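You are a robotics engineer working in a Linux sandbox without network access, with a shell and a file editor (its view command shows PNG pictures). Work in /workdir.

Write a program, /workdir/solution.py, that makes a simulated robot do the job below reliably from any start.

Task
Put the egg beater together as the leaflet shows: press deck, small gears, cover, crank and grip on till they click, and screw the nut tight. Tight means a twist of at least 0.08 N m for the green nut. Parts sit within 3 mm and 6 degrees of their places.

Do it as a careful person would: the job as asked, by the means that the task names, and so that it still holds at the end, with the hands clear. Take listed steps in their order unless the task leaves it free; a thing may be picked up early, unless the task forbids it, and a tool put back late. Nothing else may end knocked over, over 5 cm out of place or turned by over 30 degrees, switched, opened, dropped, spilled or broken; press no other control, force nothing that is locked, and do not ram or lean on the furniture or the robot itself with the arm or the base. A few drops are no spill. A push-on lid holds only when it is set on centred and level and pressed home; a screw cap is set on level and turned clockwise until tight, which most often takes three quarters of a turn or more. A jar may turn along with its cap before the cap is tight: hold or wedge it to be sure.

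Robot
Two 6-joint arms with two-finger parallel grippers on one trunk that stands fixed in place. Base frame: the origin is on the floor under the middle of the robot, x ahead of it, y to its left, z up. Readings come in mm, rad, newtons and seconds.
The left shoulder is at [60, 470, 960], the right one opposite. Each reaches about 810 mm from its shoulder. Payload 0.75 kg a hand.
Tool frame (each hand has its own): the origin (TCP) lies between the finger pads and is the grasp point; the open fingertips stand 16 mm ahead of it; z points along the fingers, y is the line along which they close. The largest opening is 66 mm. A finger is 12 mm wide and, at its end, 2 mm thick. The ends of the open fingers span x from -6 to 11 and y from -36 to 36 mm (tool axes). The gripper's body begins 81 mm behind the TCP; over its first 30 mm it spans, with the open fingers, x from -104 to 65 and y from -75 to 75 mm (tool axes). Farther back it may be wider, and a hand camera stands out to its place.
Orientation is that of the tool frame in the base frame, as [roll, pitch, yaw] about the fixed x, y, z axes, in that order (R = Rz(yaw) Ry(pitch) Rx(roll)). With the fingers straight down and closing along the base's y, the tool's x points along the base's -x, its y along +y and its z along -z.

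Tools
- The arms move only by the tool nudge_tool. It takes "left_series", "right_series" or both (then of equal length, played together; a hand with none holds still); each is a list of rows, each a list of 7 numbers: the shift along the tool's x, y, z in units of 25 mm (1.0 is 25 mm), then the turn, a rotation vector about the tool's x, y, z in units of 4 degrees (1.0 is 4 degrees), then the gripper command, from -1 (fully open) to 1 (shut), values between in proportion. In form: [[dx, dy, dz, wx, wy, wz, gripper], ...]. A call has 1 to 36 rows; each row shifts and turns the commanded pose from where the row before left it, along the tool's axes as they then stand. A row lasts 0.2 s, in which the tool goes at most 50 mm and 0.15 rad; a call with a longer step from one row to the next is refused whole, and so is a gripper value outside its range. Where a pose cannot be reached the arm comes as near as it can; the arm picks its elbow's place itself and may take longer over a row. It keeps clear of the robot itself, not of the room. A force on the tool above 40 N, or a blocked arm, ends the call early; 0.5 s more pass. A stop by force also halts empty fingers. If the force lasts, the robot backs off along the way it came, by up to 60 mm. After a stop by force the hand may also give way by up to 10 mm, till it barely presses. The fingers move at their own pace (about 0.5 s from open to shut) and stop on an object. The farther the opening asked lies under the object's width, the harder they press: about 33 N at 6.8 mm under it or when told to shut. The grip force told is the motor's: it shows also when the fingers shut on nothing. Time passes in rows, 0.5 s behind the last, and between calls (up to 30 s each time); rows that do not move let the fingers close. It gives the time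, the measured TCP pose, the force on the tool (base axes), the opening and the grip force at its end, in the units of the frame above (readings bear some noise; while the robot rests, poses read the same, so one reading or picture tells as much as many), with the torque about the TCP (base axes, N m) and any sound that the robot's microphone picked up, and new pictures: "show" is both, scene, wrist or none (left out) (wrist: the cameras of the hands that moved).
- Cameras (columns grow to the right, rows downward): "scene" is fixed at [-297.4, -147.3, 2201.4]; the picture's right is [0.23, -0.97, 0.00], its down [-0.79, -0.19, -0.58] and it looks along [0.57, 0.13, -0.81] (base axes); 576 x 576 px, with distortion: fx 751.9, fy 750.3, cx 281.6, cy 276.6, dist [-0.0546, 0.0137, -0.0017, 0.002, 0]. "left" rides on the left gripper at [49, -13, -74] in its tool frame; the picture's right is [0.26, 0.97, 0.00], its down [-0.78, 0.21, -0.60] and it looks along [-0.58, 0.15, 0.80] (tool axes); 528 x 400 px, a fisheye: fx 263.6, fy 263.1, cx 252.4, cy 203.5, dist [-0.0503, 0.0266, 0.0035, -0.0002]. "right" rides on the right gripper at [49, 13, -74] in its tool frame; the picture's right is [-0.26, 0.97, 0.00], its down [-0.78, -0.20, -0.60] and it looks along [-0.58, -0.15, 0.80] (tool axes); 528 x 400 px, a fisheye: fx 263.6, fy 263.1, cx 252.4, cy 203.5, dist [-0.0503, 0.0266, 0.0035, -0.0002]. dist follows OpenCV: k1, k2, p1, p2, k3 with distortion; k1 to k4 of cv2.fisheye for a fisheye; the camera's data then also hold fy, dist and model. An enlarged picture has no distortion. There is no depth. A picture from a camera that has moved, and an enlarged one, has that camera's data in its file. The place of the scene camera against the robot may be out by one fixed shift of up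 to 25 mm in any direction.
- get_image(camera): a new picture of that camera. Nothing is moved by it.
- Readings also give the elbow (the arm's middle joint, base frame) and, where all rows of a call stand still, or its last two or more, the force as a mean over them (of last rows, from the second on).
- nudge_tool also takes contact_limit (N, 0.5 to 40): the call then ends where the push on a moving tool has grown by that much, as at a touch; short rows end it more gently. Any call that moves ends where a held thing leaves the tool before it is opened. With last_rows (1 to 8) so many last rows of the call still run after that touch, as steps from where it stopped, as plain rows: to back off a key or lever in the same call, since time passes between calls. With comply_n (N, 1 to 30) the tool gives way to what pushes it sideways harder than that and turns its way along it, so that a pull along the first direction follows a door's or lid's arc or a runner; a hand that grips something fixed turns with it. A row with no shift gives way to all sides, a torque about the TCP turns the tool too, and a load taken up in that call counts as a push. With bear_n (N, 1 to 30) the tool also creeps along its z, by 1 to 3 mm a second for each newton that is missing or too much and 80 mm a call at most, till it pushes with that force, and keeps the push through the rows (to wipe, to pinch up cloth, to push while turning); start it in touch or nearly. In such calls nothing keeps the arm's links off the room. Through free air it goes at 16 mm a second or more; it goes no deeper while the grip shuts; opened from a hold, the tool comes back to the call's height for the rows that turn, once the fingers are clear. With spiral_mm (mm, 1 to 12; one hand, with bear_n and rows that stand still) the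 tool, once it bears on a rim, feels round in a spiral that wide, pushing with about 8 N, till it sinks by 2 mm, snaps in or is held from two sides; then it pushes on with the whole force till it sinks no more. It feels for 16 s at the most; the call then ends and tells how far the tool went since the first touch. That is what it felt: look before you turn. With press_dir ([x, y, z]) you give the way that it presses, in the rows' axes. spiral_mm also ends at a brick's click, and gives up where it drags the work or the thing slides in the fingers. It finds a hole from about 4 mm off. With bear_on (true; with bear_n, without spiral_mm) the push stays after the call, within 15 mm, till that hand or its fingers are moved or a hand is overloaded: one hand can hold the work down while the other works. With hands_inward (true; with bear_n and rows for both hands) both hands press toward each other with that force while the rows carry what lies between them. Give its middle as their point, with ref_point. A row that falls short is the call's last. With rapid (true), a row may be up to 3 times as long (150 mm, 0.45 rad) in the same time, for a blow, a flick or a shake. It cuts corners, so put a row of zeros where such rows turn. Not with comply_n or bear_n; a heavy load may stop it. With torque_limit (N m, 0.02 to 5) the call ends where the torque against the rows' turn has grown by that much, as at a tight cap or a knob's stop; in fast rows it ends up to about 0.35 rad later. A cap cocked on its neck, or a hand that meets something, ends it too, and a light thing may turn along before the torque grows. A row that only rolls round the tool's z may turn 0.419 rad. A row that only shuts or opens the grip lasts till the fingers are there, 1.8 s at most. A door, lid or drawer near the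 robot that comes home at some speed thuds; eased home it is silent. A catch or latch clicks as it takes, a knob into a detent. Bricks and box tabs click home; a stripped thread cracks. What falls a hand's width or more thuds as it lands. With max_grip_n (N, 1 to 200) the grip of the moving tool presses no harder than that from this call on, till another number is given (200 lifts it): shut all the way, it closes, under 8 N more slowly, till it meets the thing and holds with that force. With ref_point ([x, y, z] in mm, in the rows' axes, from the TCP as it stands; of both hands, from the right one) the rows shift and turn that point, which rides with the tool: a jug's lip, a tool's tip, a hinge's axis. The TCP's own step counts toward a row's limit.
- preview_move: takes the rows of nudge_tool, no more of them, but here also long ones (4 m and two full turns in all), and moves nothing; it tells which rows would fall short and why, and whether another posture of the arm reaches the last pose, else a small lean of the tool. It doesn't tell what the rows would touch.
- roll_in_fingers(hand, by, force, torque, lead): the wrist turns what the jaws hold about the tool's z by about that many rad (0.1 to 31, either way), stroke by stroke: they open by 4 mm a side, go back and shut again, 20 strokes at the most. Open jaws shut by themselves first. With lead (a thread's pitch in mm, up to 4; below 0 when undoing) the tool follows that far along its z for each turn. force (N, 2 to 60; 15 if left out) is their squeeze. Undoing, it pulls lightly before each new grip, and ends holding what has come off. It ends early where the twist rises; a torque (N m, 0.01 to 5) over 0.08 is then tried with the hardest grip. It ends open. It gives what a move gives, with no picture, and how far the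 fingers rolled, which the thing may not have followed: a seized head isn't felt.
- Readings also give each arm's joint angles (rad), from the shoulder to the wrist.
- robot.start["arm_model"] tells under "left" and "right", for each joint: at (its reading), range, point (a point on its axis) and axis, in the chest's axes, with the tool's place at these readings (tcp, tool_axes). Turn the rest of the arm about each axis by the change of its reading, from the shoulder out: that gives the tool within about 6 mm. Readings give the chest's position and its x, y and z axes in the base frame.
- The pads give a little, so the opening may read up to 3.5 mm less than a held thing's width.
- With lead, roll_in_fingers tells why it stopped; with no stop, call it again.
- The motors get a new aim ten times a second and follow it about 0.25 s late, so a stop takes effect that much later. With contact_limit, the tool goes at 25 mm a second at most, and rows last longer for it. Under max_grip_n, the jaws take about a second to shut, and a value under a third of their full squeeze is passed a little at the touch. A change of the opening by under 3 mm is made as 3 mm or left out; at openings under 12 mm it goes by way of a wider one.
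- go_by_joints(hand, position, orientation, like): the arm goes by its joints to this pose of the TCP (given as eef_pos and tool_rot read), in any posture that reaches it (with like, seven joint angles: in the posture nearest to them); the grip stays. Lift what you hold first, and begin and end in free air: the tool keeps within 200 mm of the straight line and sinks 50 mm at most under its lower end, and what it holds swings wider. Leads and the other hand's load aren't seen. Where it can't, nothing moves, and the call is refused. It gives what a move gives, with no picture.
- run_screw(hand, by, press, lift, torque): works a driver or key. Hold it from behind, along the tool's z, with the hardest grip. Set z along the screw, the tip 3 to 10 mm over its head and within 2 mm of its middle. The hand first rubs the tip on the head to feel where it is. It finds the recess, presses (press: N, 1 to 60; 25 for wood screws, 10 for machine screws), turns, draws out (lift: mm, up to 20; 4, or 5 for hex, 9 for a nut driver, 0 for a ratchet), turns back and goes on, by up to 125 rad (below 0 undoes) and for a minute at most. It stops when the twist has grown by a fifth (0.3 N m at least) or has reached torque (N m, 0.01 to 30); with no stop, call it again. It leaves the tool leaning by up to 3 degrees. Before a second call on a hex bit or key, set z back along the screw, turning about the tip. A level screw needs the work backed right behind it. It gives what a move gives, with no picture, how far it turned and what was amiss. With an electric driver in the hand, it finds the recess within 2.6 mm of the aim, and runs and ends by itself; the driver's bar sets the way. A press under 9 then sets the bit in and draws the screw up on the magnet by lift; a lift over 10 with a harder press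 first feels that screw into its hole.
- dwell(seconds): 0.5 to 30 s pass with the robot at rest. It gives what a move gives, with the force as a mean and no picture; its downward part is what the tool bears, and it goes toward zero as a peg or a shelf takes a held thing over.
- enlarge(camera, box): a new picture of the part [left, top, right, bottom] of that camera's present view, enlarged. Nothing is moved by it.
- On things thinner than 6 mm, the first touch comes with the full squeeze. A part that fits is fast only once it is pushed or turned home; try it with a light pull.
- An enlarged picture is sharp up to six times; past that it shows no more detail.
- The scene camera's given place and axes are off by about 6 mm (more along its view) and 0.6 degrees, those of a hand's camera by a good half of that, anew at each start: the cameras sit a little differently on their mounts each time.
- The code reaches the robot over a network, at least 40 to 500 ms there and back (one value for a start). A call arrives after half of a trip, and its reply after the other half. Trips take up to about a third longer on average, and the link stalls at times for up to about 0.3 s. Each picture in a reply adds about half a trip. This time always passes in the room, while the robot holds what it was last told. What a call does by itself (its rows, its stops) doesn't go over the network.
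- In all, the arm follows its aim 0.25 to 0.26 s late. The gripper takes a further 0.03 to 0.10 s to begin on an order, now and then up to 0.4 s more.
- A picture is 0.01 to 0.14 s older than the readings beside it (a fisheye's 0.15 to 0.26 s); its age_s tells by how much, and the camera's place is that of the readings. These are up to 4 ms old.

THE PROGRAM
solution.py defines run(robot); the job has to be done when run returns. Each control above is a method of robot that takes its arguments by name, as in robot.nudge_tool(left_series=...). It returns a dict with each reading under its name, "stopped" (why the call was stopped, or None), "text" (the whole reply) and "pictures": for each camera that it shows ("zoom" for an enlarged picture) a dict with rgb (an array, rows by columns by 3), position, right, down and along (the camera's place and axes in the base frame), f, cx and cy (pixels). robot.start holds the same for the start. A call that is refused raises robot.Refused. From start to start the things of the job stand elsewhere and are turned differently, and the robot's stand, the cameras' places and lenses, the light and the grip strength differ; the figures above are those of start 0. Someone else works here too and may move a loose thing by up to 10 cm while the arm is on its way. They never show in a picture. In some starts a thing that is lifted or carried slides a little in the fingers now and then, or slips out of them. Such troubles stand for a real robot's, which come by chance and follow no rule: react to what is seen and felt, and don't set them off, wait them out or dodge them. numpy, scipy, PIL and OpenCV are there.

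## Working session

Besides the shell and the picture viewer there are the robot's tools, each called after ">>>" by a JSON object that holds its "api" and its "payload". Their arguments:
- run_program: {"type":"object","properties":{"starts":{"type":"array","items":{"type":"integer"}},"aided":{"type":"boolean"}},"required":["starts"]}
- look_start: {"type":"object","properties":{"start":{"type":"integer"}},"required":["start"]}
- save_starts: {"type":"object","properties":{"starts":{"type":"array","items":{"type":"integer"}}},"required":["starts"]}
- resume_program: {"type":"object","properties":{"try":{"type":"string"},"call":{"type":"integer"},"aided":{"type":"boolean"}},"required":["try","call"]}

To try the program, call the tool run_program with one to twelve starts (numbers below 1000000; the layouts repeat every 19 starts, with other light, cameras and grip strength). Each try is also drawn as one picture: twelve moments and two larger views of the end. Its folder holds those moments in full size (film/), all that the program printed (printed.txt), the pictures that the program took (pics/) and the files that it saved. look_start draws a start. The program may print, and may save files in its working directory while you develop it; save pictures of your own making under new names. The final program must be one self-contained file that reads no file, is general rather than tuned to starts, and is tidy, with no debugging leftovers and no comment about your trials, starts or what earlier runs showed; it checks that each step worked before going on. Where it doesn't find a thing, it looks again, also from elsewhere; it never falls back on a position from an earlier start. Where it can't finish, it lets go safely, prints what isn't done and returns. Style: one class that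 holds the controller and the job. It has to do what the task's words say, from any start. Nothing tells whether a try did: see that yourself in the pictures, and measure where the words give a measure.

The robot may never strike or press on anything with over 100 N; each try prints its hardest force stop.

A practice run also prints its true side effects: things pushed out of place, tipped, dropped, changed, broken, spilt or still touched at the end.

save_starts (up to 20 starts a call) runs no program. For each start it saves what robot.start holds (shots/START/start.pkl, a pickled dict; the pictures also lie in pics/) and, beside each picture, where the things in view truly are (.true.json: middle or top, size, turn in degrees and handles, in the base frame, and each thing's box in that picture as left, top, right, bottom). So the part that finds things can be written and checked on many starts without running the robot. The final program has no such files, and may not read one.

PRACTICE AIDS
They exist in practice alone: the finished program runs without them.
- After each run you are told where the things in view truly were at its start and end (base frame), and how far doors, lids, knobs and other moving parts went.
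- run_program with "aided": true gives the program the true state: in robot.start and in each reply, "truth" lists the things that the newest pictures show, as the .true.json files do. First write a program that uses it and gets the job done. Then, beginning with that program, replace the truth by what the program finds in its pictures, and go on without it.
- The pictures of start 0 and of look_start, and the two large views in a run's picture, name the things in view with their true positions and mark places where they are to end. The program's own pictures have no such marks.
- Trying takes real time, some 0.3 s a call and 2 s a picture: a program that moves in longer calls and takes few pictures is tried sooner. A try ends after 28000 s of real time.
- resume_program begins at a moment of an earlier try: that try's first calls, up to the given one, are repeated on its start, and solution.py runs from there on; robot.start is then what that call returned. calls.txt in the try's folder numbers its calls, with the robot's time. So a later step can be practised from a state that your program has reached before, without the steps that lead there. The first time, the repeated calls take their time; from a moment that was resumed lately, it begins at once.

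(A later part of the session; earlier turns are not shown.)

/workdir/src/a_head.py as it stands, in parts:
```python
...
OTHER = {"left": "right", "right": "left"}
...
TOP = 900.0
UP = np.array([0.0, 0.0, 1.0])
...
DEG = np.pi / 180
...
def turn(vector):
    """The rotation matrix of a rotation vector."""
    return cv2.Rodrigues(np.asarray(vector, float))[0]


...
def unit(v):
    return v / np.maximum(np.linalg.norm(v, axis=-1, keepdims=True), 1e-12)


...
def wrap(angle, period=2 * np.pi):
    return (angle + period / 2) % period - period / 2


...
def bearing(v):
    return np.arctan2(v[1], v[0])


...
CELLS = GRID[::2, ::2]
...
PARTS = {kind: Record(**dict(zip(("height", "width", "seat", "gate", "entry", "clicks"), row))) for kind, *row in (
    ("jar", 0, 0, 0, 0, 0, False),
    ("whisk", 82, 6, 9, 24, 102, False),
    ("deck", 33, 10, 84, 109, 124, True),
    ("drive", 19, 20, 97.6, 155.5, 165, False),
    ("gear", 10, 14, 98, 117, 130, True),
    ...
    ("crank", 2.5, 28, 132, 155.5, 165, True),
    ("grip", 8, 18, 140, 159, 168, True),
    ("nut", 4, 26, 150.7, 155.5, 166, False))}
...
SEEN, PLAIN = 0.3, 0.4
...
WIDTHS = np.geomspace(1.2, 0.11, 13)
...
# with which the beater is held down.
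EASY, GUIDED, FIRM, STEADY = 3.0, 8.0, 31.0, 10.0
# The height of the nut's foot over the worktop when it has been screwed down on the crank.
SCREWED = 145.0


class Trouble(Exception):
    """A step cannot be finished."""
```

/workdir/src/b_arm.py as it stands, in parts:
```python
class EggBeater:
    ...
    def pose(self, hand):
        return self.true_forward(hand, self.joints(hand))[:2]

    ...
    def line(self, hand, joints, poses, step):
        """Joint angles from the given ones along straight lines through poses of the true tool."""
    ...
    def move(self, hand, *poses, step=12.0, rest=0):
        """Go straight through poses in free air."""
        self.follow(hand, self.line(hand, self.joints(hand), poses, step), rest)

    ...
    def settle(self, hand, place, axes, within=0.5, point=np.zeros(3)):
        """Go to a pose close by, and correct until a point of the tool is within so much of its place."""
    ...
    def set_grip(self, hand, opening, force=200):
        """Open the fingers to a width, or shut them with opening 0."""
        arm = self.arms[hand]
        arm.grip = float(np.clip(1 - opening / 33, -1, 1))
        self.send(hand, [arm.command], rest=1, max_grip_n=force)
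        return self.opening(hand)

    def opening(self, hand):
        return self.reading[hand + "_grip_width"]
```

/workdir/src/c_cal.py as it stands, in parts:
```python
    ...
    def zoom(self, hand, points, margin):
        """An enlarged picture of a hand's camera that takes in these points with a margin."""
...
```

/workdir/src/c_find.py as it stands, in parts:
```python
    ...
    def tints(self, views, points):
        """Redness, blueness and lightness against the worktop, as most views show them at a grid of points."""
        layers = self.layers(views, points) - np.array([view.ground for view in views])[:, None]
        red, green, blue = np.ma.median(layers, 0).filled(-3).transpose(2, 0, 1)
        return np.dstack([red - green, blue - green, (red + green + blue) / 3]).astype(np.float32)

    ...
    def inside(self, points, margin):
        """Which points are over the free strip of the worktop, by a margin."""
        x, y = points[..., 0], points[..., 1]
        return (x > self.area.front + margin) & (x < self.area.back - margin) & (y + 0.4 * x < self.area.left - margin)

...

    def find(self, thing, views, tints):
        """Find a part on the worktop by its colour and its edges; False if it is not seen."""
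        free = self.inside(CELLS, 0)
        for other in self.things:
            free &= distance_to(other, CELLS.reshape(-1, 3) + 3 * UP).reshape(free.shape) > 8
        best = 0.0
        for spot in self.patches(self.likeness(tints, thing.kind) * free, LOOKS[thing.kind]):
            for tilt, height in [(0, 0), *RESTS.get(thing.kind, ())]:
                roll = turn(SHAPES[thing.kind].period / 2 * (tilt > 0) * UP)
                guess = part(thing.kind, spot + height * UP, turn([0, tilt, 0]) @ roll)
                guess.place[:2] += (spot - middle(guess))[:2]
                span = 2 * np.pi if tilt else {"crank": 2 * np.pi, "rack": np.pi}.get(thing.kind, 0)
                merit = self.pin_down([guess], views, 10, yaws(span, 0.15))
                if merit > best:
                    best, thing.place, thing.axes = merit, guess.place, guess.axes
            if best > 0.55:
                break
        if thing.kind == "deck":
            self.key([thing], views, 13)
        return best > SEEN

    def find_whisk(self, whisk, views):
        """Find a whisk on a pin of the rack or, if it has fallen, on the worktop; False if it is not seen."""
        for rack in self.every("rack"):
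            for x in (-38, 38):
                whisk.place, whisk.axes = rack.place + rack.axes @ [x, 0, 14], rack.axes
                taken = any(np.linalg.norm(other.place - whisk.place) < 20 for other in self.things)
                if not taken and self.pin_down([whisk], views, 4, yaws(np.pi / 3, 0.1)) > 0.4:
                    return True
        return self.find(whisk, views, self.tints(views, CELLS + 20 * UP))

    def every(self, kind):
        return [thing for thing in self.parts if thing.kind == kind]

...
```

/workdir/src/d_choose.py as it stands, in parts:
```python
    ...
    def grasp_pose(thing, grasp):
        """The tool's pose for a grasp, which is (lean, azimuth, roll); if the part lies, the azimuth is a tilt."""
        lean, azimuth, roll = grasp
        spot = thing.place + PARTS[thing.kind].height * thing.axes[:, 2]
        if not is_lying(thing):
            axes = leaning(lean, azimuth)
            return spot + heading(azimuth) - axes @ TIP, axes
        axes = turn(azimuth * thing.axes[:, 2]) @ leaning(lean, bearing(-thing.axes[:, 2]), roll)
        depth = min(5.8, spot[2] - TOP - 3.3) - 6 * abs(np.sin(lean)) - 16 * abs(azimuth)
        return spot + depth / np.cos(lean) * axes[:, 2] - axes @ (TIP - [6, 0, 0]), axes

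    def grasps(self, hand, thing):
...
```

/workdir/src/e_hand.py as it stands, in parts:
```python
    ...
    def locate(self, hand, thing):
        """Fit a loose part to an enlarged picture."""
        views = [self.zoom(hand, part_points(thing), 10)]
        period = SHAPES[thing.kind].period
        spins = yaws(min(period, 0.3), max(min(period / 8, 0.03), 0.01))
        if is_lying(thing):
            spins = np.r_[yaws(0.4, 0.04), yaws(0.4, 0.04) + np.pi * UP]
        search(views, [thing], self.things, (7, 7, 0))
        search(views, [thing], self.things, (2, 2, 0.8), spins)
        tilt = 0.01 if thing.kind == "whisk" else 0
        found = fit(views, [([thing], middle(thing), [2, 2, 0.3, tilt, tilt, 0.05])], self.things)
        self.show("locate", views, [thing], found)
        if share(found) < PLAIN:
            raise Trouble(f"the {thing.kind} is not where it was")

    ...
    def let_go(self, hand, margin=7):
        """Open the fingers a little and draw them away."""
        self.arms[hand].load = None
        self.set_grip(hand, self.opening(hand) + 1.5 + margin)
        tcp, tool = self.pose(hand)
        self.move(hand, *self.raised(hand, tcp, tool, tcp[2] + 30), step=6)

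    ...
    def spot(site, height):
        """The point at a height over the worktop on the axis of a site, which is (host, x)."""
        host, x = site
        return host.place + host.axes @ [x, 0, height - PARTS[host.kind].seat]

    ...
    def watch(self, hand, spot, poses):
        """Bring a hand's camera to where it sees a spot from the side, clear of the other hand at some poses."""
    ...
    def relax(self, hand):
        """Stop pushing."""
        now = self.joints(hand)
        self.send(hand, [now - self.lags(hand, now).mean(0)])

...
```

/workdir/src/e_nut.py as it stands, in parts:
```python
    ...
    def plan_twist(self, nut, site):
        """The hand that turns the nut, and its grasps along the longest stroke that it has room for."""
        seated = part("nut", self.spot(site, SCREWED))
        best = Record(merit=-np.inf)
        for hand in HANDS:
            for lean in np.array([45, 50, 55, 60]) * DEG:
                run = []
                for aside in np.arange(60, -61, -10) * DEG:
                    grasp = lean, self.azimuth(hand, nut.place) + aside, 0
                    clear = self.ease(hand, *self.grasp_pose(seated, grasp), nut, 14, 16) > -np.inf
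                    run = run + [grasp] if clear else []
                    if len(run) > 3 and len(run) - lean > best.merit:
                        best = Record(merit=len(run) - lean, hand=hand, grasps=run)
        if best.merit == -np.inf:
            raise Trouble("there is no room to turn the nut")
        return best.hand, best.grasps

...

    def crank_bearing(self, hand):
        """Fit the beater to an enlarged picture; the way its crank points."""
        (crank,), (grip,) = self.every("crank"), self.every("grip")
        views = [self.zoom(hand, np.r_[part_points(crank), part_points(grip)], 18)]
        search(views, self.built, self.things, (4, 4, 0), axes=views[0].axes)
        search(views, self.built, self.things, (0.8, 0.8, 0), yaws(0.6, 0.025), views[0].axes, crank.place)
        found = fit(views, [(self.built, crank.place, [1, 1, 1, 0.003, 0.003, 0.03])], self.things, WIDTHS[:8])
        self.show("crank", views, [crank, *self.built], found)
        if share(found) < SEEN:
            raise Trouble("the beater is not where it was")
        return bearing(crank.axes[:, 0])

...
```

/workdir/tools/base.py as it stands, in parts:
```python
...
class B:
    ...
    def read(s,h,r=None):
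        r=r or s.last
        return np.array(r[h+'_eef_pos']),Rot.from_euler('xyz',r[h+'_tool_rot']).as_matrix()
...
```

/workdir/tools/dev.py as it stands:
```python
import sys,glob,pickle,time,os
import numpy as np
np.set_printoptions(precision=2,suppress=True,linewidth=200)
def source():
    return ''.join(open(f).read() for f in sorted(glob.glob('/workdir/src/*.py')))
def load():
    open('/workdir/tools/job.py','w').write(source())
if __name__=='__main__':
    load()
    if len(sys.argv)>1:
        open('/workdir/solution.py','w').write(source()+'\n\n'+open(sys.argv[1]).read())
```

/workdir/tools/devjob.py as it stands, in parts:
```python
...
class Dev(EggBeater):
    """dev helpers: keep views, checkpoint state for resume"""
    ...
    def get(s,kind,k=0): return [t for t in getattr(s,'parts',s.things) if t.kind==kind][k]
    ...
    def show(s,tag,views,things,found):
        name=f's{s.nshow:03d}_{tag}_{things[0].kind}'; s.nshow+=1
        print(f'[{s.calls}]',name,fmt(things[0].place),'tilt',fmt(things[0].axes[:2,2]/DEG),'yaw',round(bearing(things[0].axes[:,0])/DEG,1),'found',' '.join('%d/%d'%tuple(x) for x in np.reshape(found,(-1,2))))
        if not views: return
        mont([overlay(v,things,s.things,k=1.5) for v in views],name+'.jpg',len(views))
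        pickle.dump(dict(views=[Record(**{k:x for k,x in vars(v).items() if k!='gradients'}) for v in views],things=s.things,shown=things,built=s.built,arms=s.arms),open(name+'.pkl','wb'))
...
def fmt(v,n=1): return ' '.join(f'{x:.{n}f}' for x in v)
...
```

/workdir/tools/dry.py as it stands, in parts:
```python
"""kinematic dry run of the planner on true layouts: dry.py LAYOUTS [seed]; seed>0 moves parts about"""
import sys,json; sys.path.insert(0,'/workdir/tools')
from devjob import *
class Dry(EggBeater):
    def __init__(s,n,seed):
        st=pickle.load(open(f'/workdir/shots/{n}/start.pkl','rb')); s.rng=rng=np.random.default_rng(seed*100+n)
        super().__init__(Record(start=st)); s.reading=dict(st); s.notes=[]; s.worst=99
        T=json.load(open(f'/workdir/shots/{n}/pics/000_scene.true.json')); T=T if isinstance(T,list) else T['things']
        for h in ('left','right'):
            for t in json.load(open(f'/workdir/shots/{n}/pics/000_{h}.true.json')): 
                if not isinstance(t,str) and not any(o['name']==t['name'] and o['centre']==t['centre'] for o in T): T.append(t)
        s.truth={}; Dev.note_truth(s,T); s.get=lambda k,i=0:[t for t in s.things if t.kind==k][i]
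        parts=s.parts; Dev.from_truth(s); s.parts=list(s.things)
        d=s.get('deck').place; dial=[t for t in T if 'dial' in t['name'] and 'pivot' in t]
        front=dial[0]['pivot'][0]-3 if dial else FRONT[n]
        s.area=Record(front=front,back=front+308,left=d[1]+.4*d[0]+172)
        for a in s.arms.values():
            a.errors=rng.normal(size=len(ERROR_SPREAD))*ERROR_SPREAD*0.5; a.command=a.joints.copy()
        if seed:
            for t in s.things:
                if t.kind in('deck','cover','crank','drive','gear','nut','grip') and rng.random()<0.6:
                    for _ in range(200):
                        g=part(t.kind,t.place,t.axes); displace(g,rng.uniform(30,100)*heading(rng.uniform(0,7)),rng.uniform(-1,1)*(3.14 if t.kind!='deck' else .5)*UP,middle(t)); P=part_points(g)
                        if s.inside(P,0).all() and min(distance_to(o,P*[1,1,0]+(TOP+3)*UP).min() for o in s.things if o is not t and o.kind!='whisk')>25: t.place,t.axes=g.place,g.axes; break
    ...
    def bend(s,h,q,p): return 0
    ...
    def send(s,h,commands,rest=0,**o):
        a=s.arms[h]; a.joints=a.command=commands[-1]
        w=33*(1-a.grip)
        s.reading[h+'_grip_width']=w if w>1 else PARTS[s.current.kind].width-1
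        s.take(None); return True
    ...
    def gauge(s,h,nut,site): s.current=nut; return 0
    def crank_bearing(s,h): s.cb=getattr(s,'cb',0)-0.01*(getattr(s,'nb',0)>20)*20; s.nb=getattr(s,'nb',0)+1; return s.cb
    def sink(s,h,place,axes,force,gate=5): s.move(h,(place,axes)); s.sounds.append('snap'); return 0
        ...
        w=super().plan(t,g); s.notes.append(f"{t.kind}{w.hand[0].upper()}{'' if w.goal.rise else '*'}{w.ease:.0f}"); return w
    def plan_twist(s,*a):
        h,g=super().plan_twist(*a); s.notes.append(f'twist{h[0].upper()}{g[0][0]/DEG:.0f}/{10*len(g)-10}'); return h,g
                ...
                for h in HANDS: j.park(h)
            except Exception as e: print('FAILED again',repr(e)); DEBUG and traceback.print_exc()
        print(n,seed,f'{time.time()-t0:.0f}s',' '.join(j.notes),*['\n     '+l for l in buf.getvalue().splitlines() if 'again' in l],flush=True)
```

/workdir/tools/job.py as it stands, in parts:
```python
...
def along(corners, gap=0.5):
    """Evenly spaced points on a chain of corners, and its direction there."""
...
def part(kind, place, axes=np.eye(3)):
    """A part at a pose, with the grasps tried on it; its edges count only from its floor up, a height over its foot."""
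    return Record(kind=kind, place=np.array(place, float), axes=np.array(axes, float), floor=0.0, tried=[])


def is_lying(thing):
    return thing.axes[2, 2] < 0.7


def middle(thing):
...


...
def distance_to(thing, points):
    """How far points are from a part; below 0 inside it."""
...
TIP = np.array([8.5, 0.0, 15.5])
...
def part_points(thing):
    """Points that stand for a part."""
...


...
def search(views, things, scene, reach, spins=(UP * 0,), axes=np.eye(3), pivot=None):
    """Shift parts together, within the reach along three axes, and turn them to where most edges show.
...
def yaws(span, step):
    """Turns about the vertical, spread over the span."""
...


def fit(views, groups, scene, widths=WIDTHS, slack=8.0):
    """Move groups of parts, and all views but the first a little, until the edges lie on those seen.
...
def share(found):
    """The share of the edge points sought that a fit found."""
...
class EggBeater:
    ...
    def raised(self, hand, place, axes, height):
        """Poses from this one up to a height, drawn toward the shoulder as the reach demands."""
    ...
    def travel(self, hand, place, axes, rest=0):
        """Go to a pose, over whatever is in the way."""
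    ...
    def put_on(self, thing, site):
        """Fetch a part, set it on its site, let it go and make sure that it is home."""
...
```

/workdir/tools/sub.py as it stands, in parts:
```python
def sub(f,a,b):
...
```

View /workdir/v/m.jpg

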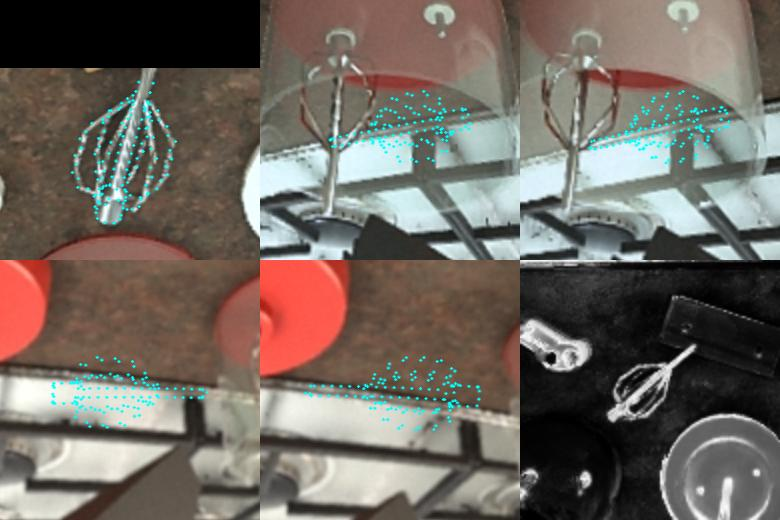

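```bash
cd /workdir; python3 - <<'E'
import sys,re; sys.path.insert(0,'/workdir/tools')
from sub import sub
sub('c_find.py','''    def find(self, thing, views, tints):''','''    def find(self, thing, views, tints, least=SEEN):''')
sub('c_find.py','''        return best > SEEN''','''        return best > least''')
sub('c_find.py','''self.tints(views, CELLS + 20 * UP))''','''self.tints(views, CELLS + 20 * UP), 0.48)''')
sub('e_hand.py','''        tilt = 0.01 if thing.kind == "whisk" else 0
        found = fit(views, [([thing], middle(thing), [2, 2, 0.3, tilt, tilt, 0.05])], self.things)''','''        tilt = (0.04 if is_lying(thing) else 0.01) * (thing.kind == "whisk")
        found = fit(views, [([thing], middle(thing), [2, 2, 0.3, tilt, tilt, 0.05])], self.things)''')
sub('d_choose.py','''        depth = min(5.8, spot[2] - TOP - 3.3) - 6 * abs(np.sin(lean)) - 16 * abs(azimuth)
        return spot + depth / np.cos(lean) * axes[:, 2] - axes @ (TIP - [6, 0, 0]), axes
''','''        depth = min(9.0, spot[2] - TOP - 3.3 - 16 * abs(azimuth)) - 6 * abs(np.sin(lean))
        return spot - depth * UP - axes @ (TIP - [6, 0, 0]), axes
''')
sub('a_head.py','("grip", 8, 18,','("grip", 7, 18,')
sub('a_head.py','3.0, 8.0, 31.0, 10.0','3.0, 8.0, 31.0, 14.0')
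sub('a_head.py','''SCREWED = 145.0
''','''SCREWED = 145.0
# The steps in which the nut is turned.
NOTCH = 10 * DEG
''')
s=open('src/e_nut.py').read()
a=s.index('    def crank_bearing(self'); 
s=s[:a].replace('np.arange(60, -61, -10) * DEG','np.arange(6, -7, -1) * NOTCH')+'''    def spy(self, hand):
        """Fit the beater to an enlarged picture; the place of its crank and the way that points."""
        (crank,), (grip,) = self.every("crank"), self.every("grip")
        views = [self.zoom(hand, np.r_[part_points(crank), part_points(grip)], 18)]
        search(views, self.built, self.things, (4, 4, 0), axes=views[0].axes)
        search(views, self.built, self.things, (0.8, 0.8, 0), yaws(0.6, 0.025), views[0].axes, crank.place)
        found = fit(views, [(self.built, crank.place, [1, 1, 1, 0.003, 0.003, 0.03])], self.things, WIDTHS[:8])
        self.show("crank", views, [crank, *self.built], found)
        if share(found) < SEEN:
            raise Trouble("the beater is not where it was")
        return np.r_[crank.place[:2], bearing(crank.axes[:, 0])]

    def orbit(self, hand, nut, home, trims):
        """Carry the fingers clockwise round the nut, bearing down, and yield the twist after each notch.

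        What the hand strays from the nut's axis goes into the trims, one for each notch, which serve
        the next stroke too. A beater that has crept from its home is steered back.
        """
        joints, (tcp, tool) = self.joints(hand), self.pose(hand)
        hold = (nut.place - tcp) @ tool * [1, 0, 1]
        pivot = tcp + tool @ hold
        back = unit((home - pivot) * [1, 1, 0]) * np.clip(np.linalg.norm((home - pivot)[:2]) / 3 - 2, 0, 2)
        for notch, trim in enumerate(trims):
            centre = pivot + back * notch / len(trims)
            turns = [turn(-max(notch - early, 0) * NOTCH * UP) @ tool for early in (2 / 3, 1 / 3, 0)]
            tilted = [turn(trim[3:]) @ axes for axes in turns]
            path = self.line(hand, joints, [(centre + trim[:3] - axes @ hold, axes) for axes in tilted], 99)
            lags = self.lags(hand, joints)
            lag = np.where(path[-1] < joints, *lags) if notch else lags.mean(0)
            pushes = np.linspace(STEADY if notch else STEADY / 3, STEADY, 3)
            if not self.send(hand, [step - lag - self.bend(hand, step, push) for step, push in zip(path, pushes)]):
                raise Trouble(f"the {hand} hand was stopped: {self.reading['stopped']}")
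            joints = path[-1]
            miss = np.concatenate(self.miss(hand, centre - turns[-1] @ hold, turns[-1], hold))
            trims[notch:] += 0.4 * (miss - np.clip(miss, -SLACK, SLACK))
            lever = (self.pose(hand)[0] - centre) / 1000
            twist = (self.reading[hand + "_wrist_torque"] + np.cross(lever, self.reading[hand + "_wrist_force"]))[2]
            self.trace_twist(hand, miss, twist, trim)
            yield twist

    def stroke(self, hand, nut, grasp, home, trims, watchful):
        """Take the nut and turn it by one stroke; True if, while watched, the beater begins to turn with it.

        The hand's push holds the jar on the worktop against a twist well over the one that is asked for.
        """
        self.settle(hand, *self.grasp_pose(nut, grasp), 0.6)
        try:
            if abs(self.set_grip(hand, 0) - PARTS["nut"].width + 1) > 3.4:
                raise Trouble(f"the nut is not in the {hand} hand")
            seen = []
            for twist in self.orbit(hand, nut, home, trims):
                if watchful:
                    seen.append(self.spy(OTHER[hand]))
                    *shift, spin = seen[-3:][0] - seen[-1]
                    if wrap(spin) - np.linalg.norm(shift) / 64 > 7 * DEG:
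                        return True
            return False
        finally:
            self.relax(hand)
            self.set_grip(hand, 38)

    def tighten(self, nut, site):
        """Screw the nut down, stroke by stroke, until it is so tight that it takes the beater along."""
        hand, grasps = self.plan_twist(nut, site)
        poses = [self.grasp_pose(nut, grasp) for grasp in grasps]
        self.arms[hand].grip = 1 - 38 / 33
        at = len(poses) // 2
        self.travel(hand, *self.raised(hand, *poses[at], poses[at][0][2] + 20)[-1])
        self.watch(OTHER[hand], nut.place, poses)
        height = self.gauge(hand, nut, site)
        home, trims = nut.place, np.zeros((len(grasps), 6))
        for _ in range(400 // len(grasps)):
            self.move(hand, *[self.grasp_pose(nut, grasp) for grasp in grasps[at::-1]], step=60, rest=1)
            height, at = min(height, self.gauge(hand, nut, site)), -1
            self.trace_stroke(hand, nut, nut.place[2] - self.spot(site, SCREWED)[2])
            if self.stroke(hand, nut, grasps[0], home, trims, height < 1.3):
                return self.let_go(hand, 0)
        raise Trouble("the nut does not get tight")

    def trace_twist(self, *_):
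        pass

    trace_stroke = trace_twist
'''
open('src/e_nut.py','w').write(s)
sub('a_head.py','''# The steps in which the nut is turned.
NOTCH = 10 * DEG
''','''# The steps in which the nut is turned, and the shifts and turns by which the hand may stray meanwhile.
NOTCH = 10 * DEG
SLACK = np.array([0.3, 0.3, np.inf, 0.2 * DEG, 0.2 * DEG, np.inf])
''')
open('tools/devjob.py','a').write('''
def _twist(s,h,miss,tz,trim):
    print(f'    tw{s.calls} w {s.opening(h)} Tz {tz:.2f} F {fmt(s.reading[h+"_wrist_force"],0)} miss {fmt(miss[:3])} | {fmt(miss[3:]/DEG)} trim {fmt(trim[:2])} | {fmt(trim[3:5]/DEG)}')
Dev.trace_twist=_twist
''')
sub('/workdir/tools/dry.py','''    def crank_bearing(s,h): s.cb=getattr(s,'cb',0)-0.01*(getattr(s,'nb',0)>20)*20; s.nb=getattr(s,'nb',0)+1; return s.cb''','''    def spy(s,h): s.cb=getattr(s,'cb',0)-0.01*(getattr(s,'nb',0)>20)*20; s.nb=getattr(s,'nb',0)+1; return np.r_[0,0,s.cb]''')
sub('/workdir/tools/dry.py','''        if seed:
''','''        if 'fallen' in sys.argv:
            t=s.get('whisk')
            for _ in range(2000):
                c=np.r_[rng.uniform([s.area.front,-50],[s.area.back,300]),TOP+18.6]; R=turn(rng.uniform(0,7)*UP)@turn([0,93*DEG,0])@turn([0,0,np.pi/6]); g=part('whisk',c-54*R[:,2],R); P=part_points(g)
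                if s.inside(P,0).all() and min(distance_to(o,P).min() for o in s.things if o is not t)>2: t.place,t.axes=g.place,g.axes; s.notes.append(f'({c[0]:.0f},{c[1]:.0f}@{bearing(R[:,2])/DEG:.0f})'); break
        elif seed:
''')
sub('/workdir/tools/dry.py','''    def plan_twist(s,*a):''','''    def put_on(s,t,site):
        if 'fallen' in sys.argv and t.kind=='deck': raise StopIteration
        super().put_on(t,site)
    def plan_twist(s,*a):''')
sub('/workdir/tools/dry.py',"            except Exception as e:","            except StopIteration: pass\n            except Exception as e:")
E
python3 tools/dev.py; export OMP_NUM_THREADS=1; (timeout 500 python3 tools/dry.py '[15,6]' > /tmp/d1.txt 2>&1; timeout 400 python3 tools/dry.py 'range(10,19)' '[1]' fallen >> /tmp/d1.txt 2>&1) &  timeout 560 python3 tools/dry.py 'range(10)' '[1,2]' fallen > /tmp/d2.txt 2>&1; wait; cat /tmp/d1.txt /tmp/d2.txt | uniq
```

```text
15 0 55s whiskL-0 whiskL-0 deckL-0 driveL-1 gearR*-1 gearL-1 gearR-2 coverL-1 crankL-3 gripR-4 nutR-4 twistL60/120
6 0 65s whiskR-0 whiskL-0 deckL-0 driveR-1 gearR-4 gearR-1 coverR-1 crankR-4 gripR-3 nutR-1 twistR45/120
10 1 25s (556,171@61) whiskL-0 whiskL*-3 whiskL-3
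11 1 305s (424,37@-160) whiskL-0 
     the whisk cannot be reached; looking again 
     FAILED again RuntimeError('too many')
0 1 15s (412,-41@-153) whiskR-2 whiskL-0
1 1 23s (476,293@19) whiskL*-1 whiskL-1 whiskL-0
2 1 11s (377,33@145) whiskL-0 whiskL-0
3 1 16s (297,113@-152) whiskL-0 whiskR-1
4 1 11s (393,164@-170) whiskL-1 whiskL-0
5 1 30s (275,44@-86) whiskL-0 whiskR-2
6 1 23s (474,70@177) whiskL*-1 whiskL-0 whiskR-0
7 1 20s (289,91@171) whiskL-1 whiskL-0
8 1 313s (388,-23@-166) whiskL-0 
     the whisk cannot be reached; looking again 
     FAILED again RuntimeError('too many')
9 1 37s (276,-43@-146) whiskR-0 whiskR-1
0 2 36s (493,127@-44) whiskL*-2 whiskL-1 whiskL-0
```

```bash
cd /workdir; ls; wc -l src/*.py; cat solution.py; cat tools/devjob.py
```

```text
exp.py
pics
runs
shots
solution.py
src
start0
tools
v
  196 src/a_head.py
  378 src/a_shapes.py
  258 src/b_arm.py
  113 src/b_plan.py
  143 src/c_cal.py
  156 src/c_find.py
  104 src/d_choose.py
  233 src/e_hand.py
  119 src/e_nut.py
  142 src/f_job.py
 1842 total
import sys; sys.path.insert(0,'/workdir/tools')
from devjob import dev_run
def run(robot): dev_run(robot)
from dev import *; from job import *
from PIL import Image
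import copy,traceback
NAMES=dict(drive='drive gear',gear='small gear',grip='crank grip',nut='green nut',cover='gear cover',crank='crank arm',deck='gear deck',whisk='beater whisk',jar='beating jar',rack='whisk rack')
class Dev(EggBeater):
    """dev helpers: keep views, checkpoint state for resume"""
    def __init__(s,robot):
        s.calls=0; s.kept=[]; s.raw=robot; s.log=[]; s.nshow=0; outer=s
        class W:
            start=robot.start; Refused=getattr(robot,'Refused',Exception)
            def __getattr__(w,n):
                def f(**k):
                    outer.calls+=1; r=getattr(robot,n)(**k)
                    if 'truth' in r: outer.note_truth(r['truth'])
                    return r
                return f
        s.truth={}
        if robot.start.get('clock',1)==0: super().__init__(W())
        else: s.robot=W()
        if 'truth' in robot.start: s.note_truth(robot.start['truth'])
    def note_truth(s,T):
        for n in {t['name'] for t in T}:
            new=[t for t in T if t['name']==n]
            if n in('small gear','beater whisk') and len(new)==1 and len(s.truth.get(n,[]))==2:
                old=s.truth[n]; k=int(np.argmin([np.linalg.norm(np.subtract(o['centre'],new[0]['centre'])) for o in old])); old[k]=new[0]
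            else: s.truth[n]=new
    def make_view(s,hand,reply):
        v=super().make_view(hand,reply); (p,)=reply['pictures'].values(); v.given=(p['position'],np.c_[p['right'],p['down'],p['along']],*s.read_pose(hand))
        return v
    def take(s,r):
        n=len(s.sounds); super().take(r)
        for x in s.sounds[n:]: print('   SOUND',s.calls,x)
        if getattr(s,'verbose',0): print('     TEXT',[l for l in r['text'].splitlines() if not l.startswith(('left_','right_','chest','clock'))])
        if r['stopped']: print('   STOPPED',s.calls,r['stopped'])
        for h in HANDS:
            a=s.arms[h]
            if a.command is not None: s.log.append((s.calls,h,s.joints(h),a.command.copy(),np.r_[r[h+'_wrist_force'],r[h+'_wrist_torque']]))
    def from_truth(s):
        s.things=[]
        for kind,n in NAMES.items():
            for t in s.truth[n]:
                c=np.array(t['centre']); yaw=t['yaw']*DEG
                R=turn([0,0,yaw]); p=np.array([c[0],c[1],t['foot_top_z'][0]])
                if kind=='crank': p-=23*R[:,0]
                if kind=='grip': R=turn([0,0,yaw-100*DEG])@turn([0,87*DEG,0]); p=c-15*R[:,2]
                s.things.append(part(kind,p,R))
        s.built=s.things[:0]+[s.get('jar')]; d=s.get('deck').place
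        s.area=Record(back=max(t.place[0]+SHAPES[t.kind].bulk[-1][1] for t in s.things)+10,left=d[1]+.4*d[0]+140,front=min(t.place[0] for t in s.things)-50)
    def get(s,kind,k=0): return [t for t in getattr(s,'parts',s.things) if t.kind==kind][k]
    def keep(s,tag,v):
        v.tag=tag; v.tool=s.pose(v.hand); s.kept.append(v); Image.fromarray(v.rgb).save(f'k{len(s.kept)-1:03d}_{tag}.png'); return v
    def show(s,tag,views,things,found):
        name=f's{s.nshow:03d}_{tag}_{things[0].kind}'; s.nshow+=1
        print(f'[{s.calls}]',name,fmt(things[0].place),'tilt',fmt(things[0].axes[:2,2]/DEG),'yaw',round(bearing(things[0].axes[:,0])/DEG,1),'found',' '.join('%d/%d'%tuple(x) for x in np.reshape(found,(-1,2))))
        if not views: return
        mont([overlay(v,things,s.things,k=1.5) for v in views],name+'.jpg',len(views))
        pickle.dump(dict(views=[Record(**{k:x for k,x in vars(v).items() if k!='gradients'}) for v in views],things=s.things,shown=things,built=s.built,arms=s.arms),open(name+'.pkl','wb'))
    def trace(s,tag,hand,place,axes,push=0):
        a=s.arms[hand]; pt=a.hold[0] if a.load is not None else np.zeros(3); d,w=s.miss(hand,place,axes,pt)
        print(f'  {tag}{s.calls}',fmt(-d),'r',fmt(-w/DEG),'P%.0f'%push,'F',fmt(s.reading[hand+'_wrist_force'],0))
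    def dump(s): pickle.dump(dict(views=s.kept,arms=s.arms,truth=s.truth,log=s.log),open('kept.pkl','wb'))
    def checkpoint(s,name):
        print('CHECKPOINT',name,'call',s.calls)
        pickle.dump({k:v for k,v in vars(s).items() if k not in('robot','raw','kept','log')},open(f'cp_{name}.pkl','wb'))
    def restore(s,path):
        vars(s).update(pickle.load(open(path,'rb')))
        for h,a in s.arms.items():
            if a.play[0,1]>1.2*DEG: a.play=PLAY.copy()
            if not hasattr(a,'joints'):
                n=int(path.split('_start')[1].split('/')[0]); st=pickle.load(open(f'/workdir/shots/{n}/start.pkl','rb')); r=s.reading; s.reading=st; m=s.make_arm(h).mount; s.reading=r
                a.errors[12:15]+=a.mount[0]-m[0]; a.errors[15:18]+=turn_of(a.mount[1]@m[1].T); a.mount=m
        for t in s.things: vars(t).setdefault('covered',False)
        if getattr(s,'raw',None) is not None and 'left_joint angles' in s.raw.start: s.reading=s.raw.start
        n=len(s.sounds); EggBeater.take(s,s.reading); del s.sounds[n:]
def fmt(v,n=1): return ' '.join(f'{x:.{n}f}' for x in v)
def ball(c,r): return np.asarray(c,float)+r*np.r_[np.eye(3),-np.eye(3)]
def overlay(v,things,scene=None,k=2,flip=True):
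    im=cv2.resize(v.rgb,None,fx=k,fy=k,interpolation=cv2.INTER_CUBIC)
    for i,t in enumerate(things):
        pts,px,n=visible_edges(v,t,scene or things)
        for p in px: cv2.circle(im,tuple(int(x) for x in np.round(((p+.5)*k-.5)*8)),7,(0,255,255) if i==0 else (255,0,255),-1,cv2.LINE_AA,3)
    return np.ascontiguousarray(im[::-1,::-1]) if flip and v.hand!='scene' else im
from mont import mont
def say_truth(j,*kinds):
    for k in kinds:
        for t in j.truth[NAMES[k]]: print('   TRUE',k,t['centre'],t['foot_top_z'],t['yaw'])
def _done(s,t):
    print('DONE',t.kind,'clock',s.reading['clock'],'calls',s.calls); say_truth(s,t.kind,'jar')
Dev.trace_done=_done
def _trouble(s):
    print('TROUBLE at call',s.calls,'clock',s.reading['clock']); s.ntrouble=getattr(s,'ntrouble',0)+1
    if s.ntrouble>5: raise RuntimeError('too many troubles')
def _survey(s,views):
    pickle.dump(dict(views=views,arms=s.arms,truth=s.truth),open(f'survey{s.calls}.pkl','wb'))
Dev.trace_trouble=_trouble; Dev.trace_survey=_survey
def say_truth(j,*kinds):
    for k in kinds:
        for t in j.truth.get(NAMES[k],[]): print('   TRUE',k,t['centre'],t['foot_top_z'],t['yaw'])

def _twist(s,h,hold,nut):
    tcp,tool=s.pose(h); F=np.array(s.reading[h+'_wrist_force']); p=tcp+tool@hold; tz=s.reading[h+'_wrist_torque'][2]+np.cross(tcp-p,F)[2]/1000
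    print(f'    tw{s.calls} hand {bearing(tool[:,2])/DEG:.0f} w {s.opening(h)} Tz {tz:.2f} F {fmt(F,0)} p {fmt(p)} tilt {fmt([np.arccos(-tool[2,2])/DEG,tool[2,1]/DEG])}')
def _stroke(s,h,nut,height):
    t=''
    if s.truth:
        T=lambda k:s.truth[NAMES[k]][0]
        yaw=T('nut')['yaw']-T('jar')['yaw']; last=getattr(s,'last',None); went=0 if last is None else (last-yaw+60)%360-60; s.last=yaw; s.total=getattr(s,'total',0)+went
        t=f"TRUE went {went:.0f} total {s.total:.0f} z {T('nut')['foot_top_z'][0]:.0f} jar {fmt(T('jar')['centre'][:2],0)} yaw {T('jar')['yaw']:.0f} tilt {T('jar')['tilt']} crank {T('crank')['yaw']:.0f}"
    print(f'STROKE [{s.calls}] t {s.reading["clock"]:.0f} height {height:.2f} at {fmt(nut.place[:2])}',t)
Dev.trace_twist=_twist; Dev.trace_stroke=_stroke
_stock=Dev.take_stock
def _take_stock(s,views):
    if s.things: _survey(s,views)
    _stock(s,views)
Dev.take_stock=_take_stock
def dev_run(robot):
    out=sys.stdout; sys.stdout=open('log.txt','w',buffering=1); j=Dev(robot)
    try: j.work(); say_truth(j,*NAMES)
    except Exception: traceback.print_exc(file=sys.stdout)
    finally: j.dump(); sys.stdout.flush(); sys.stdout=out

Dev.trace_shared=lambda s,n,m: print('calibrated: shared',n,'all',len(np.concatenate(m)),'median %.2f'%np.median(np.concatenate(m)))

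def _twist(s,h,miss,tz,trim):
    print(f'    tw{s.calls} w {s.opening(h)} Tz {tz:.2f} F {fmt(s.reading[h+"_wrist_force"],0)} miss {fmt(miss[:3])} | {fmt(miss[3:]/DEG)} trim {fmt(trim[:2])} | {fmt(trim[3:5]/DEG)}')
Dev.trace_twist=_twist
```

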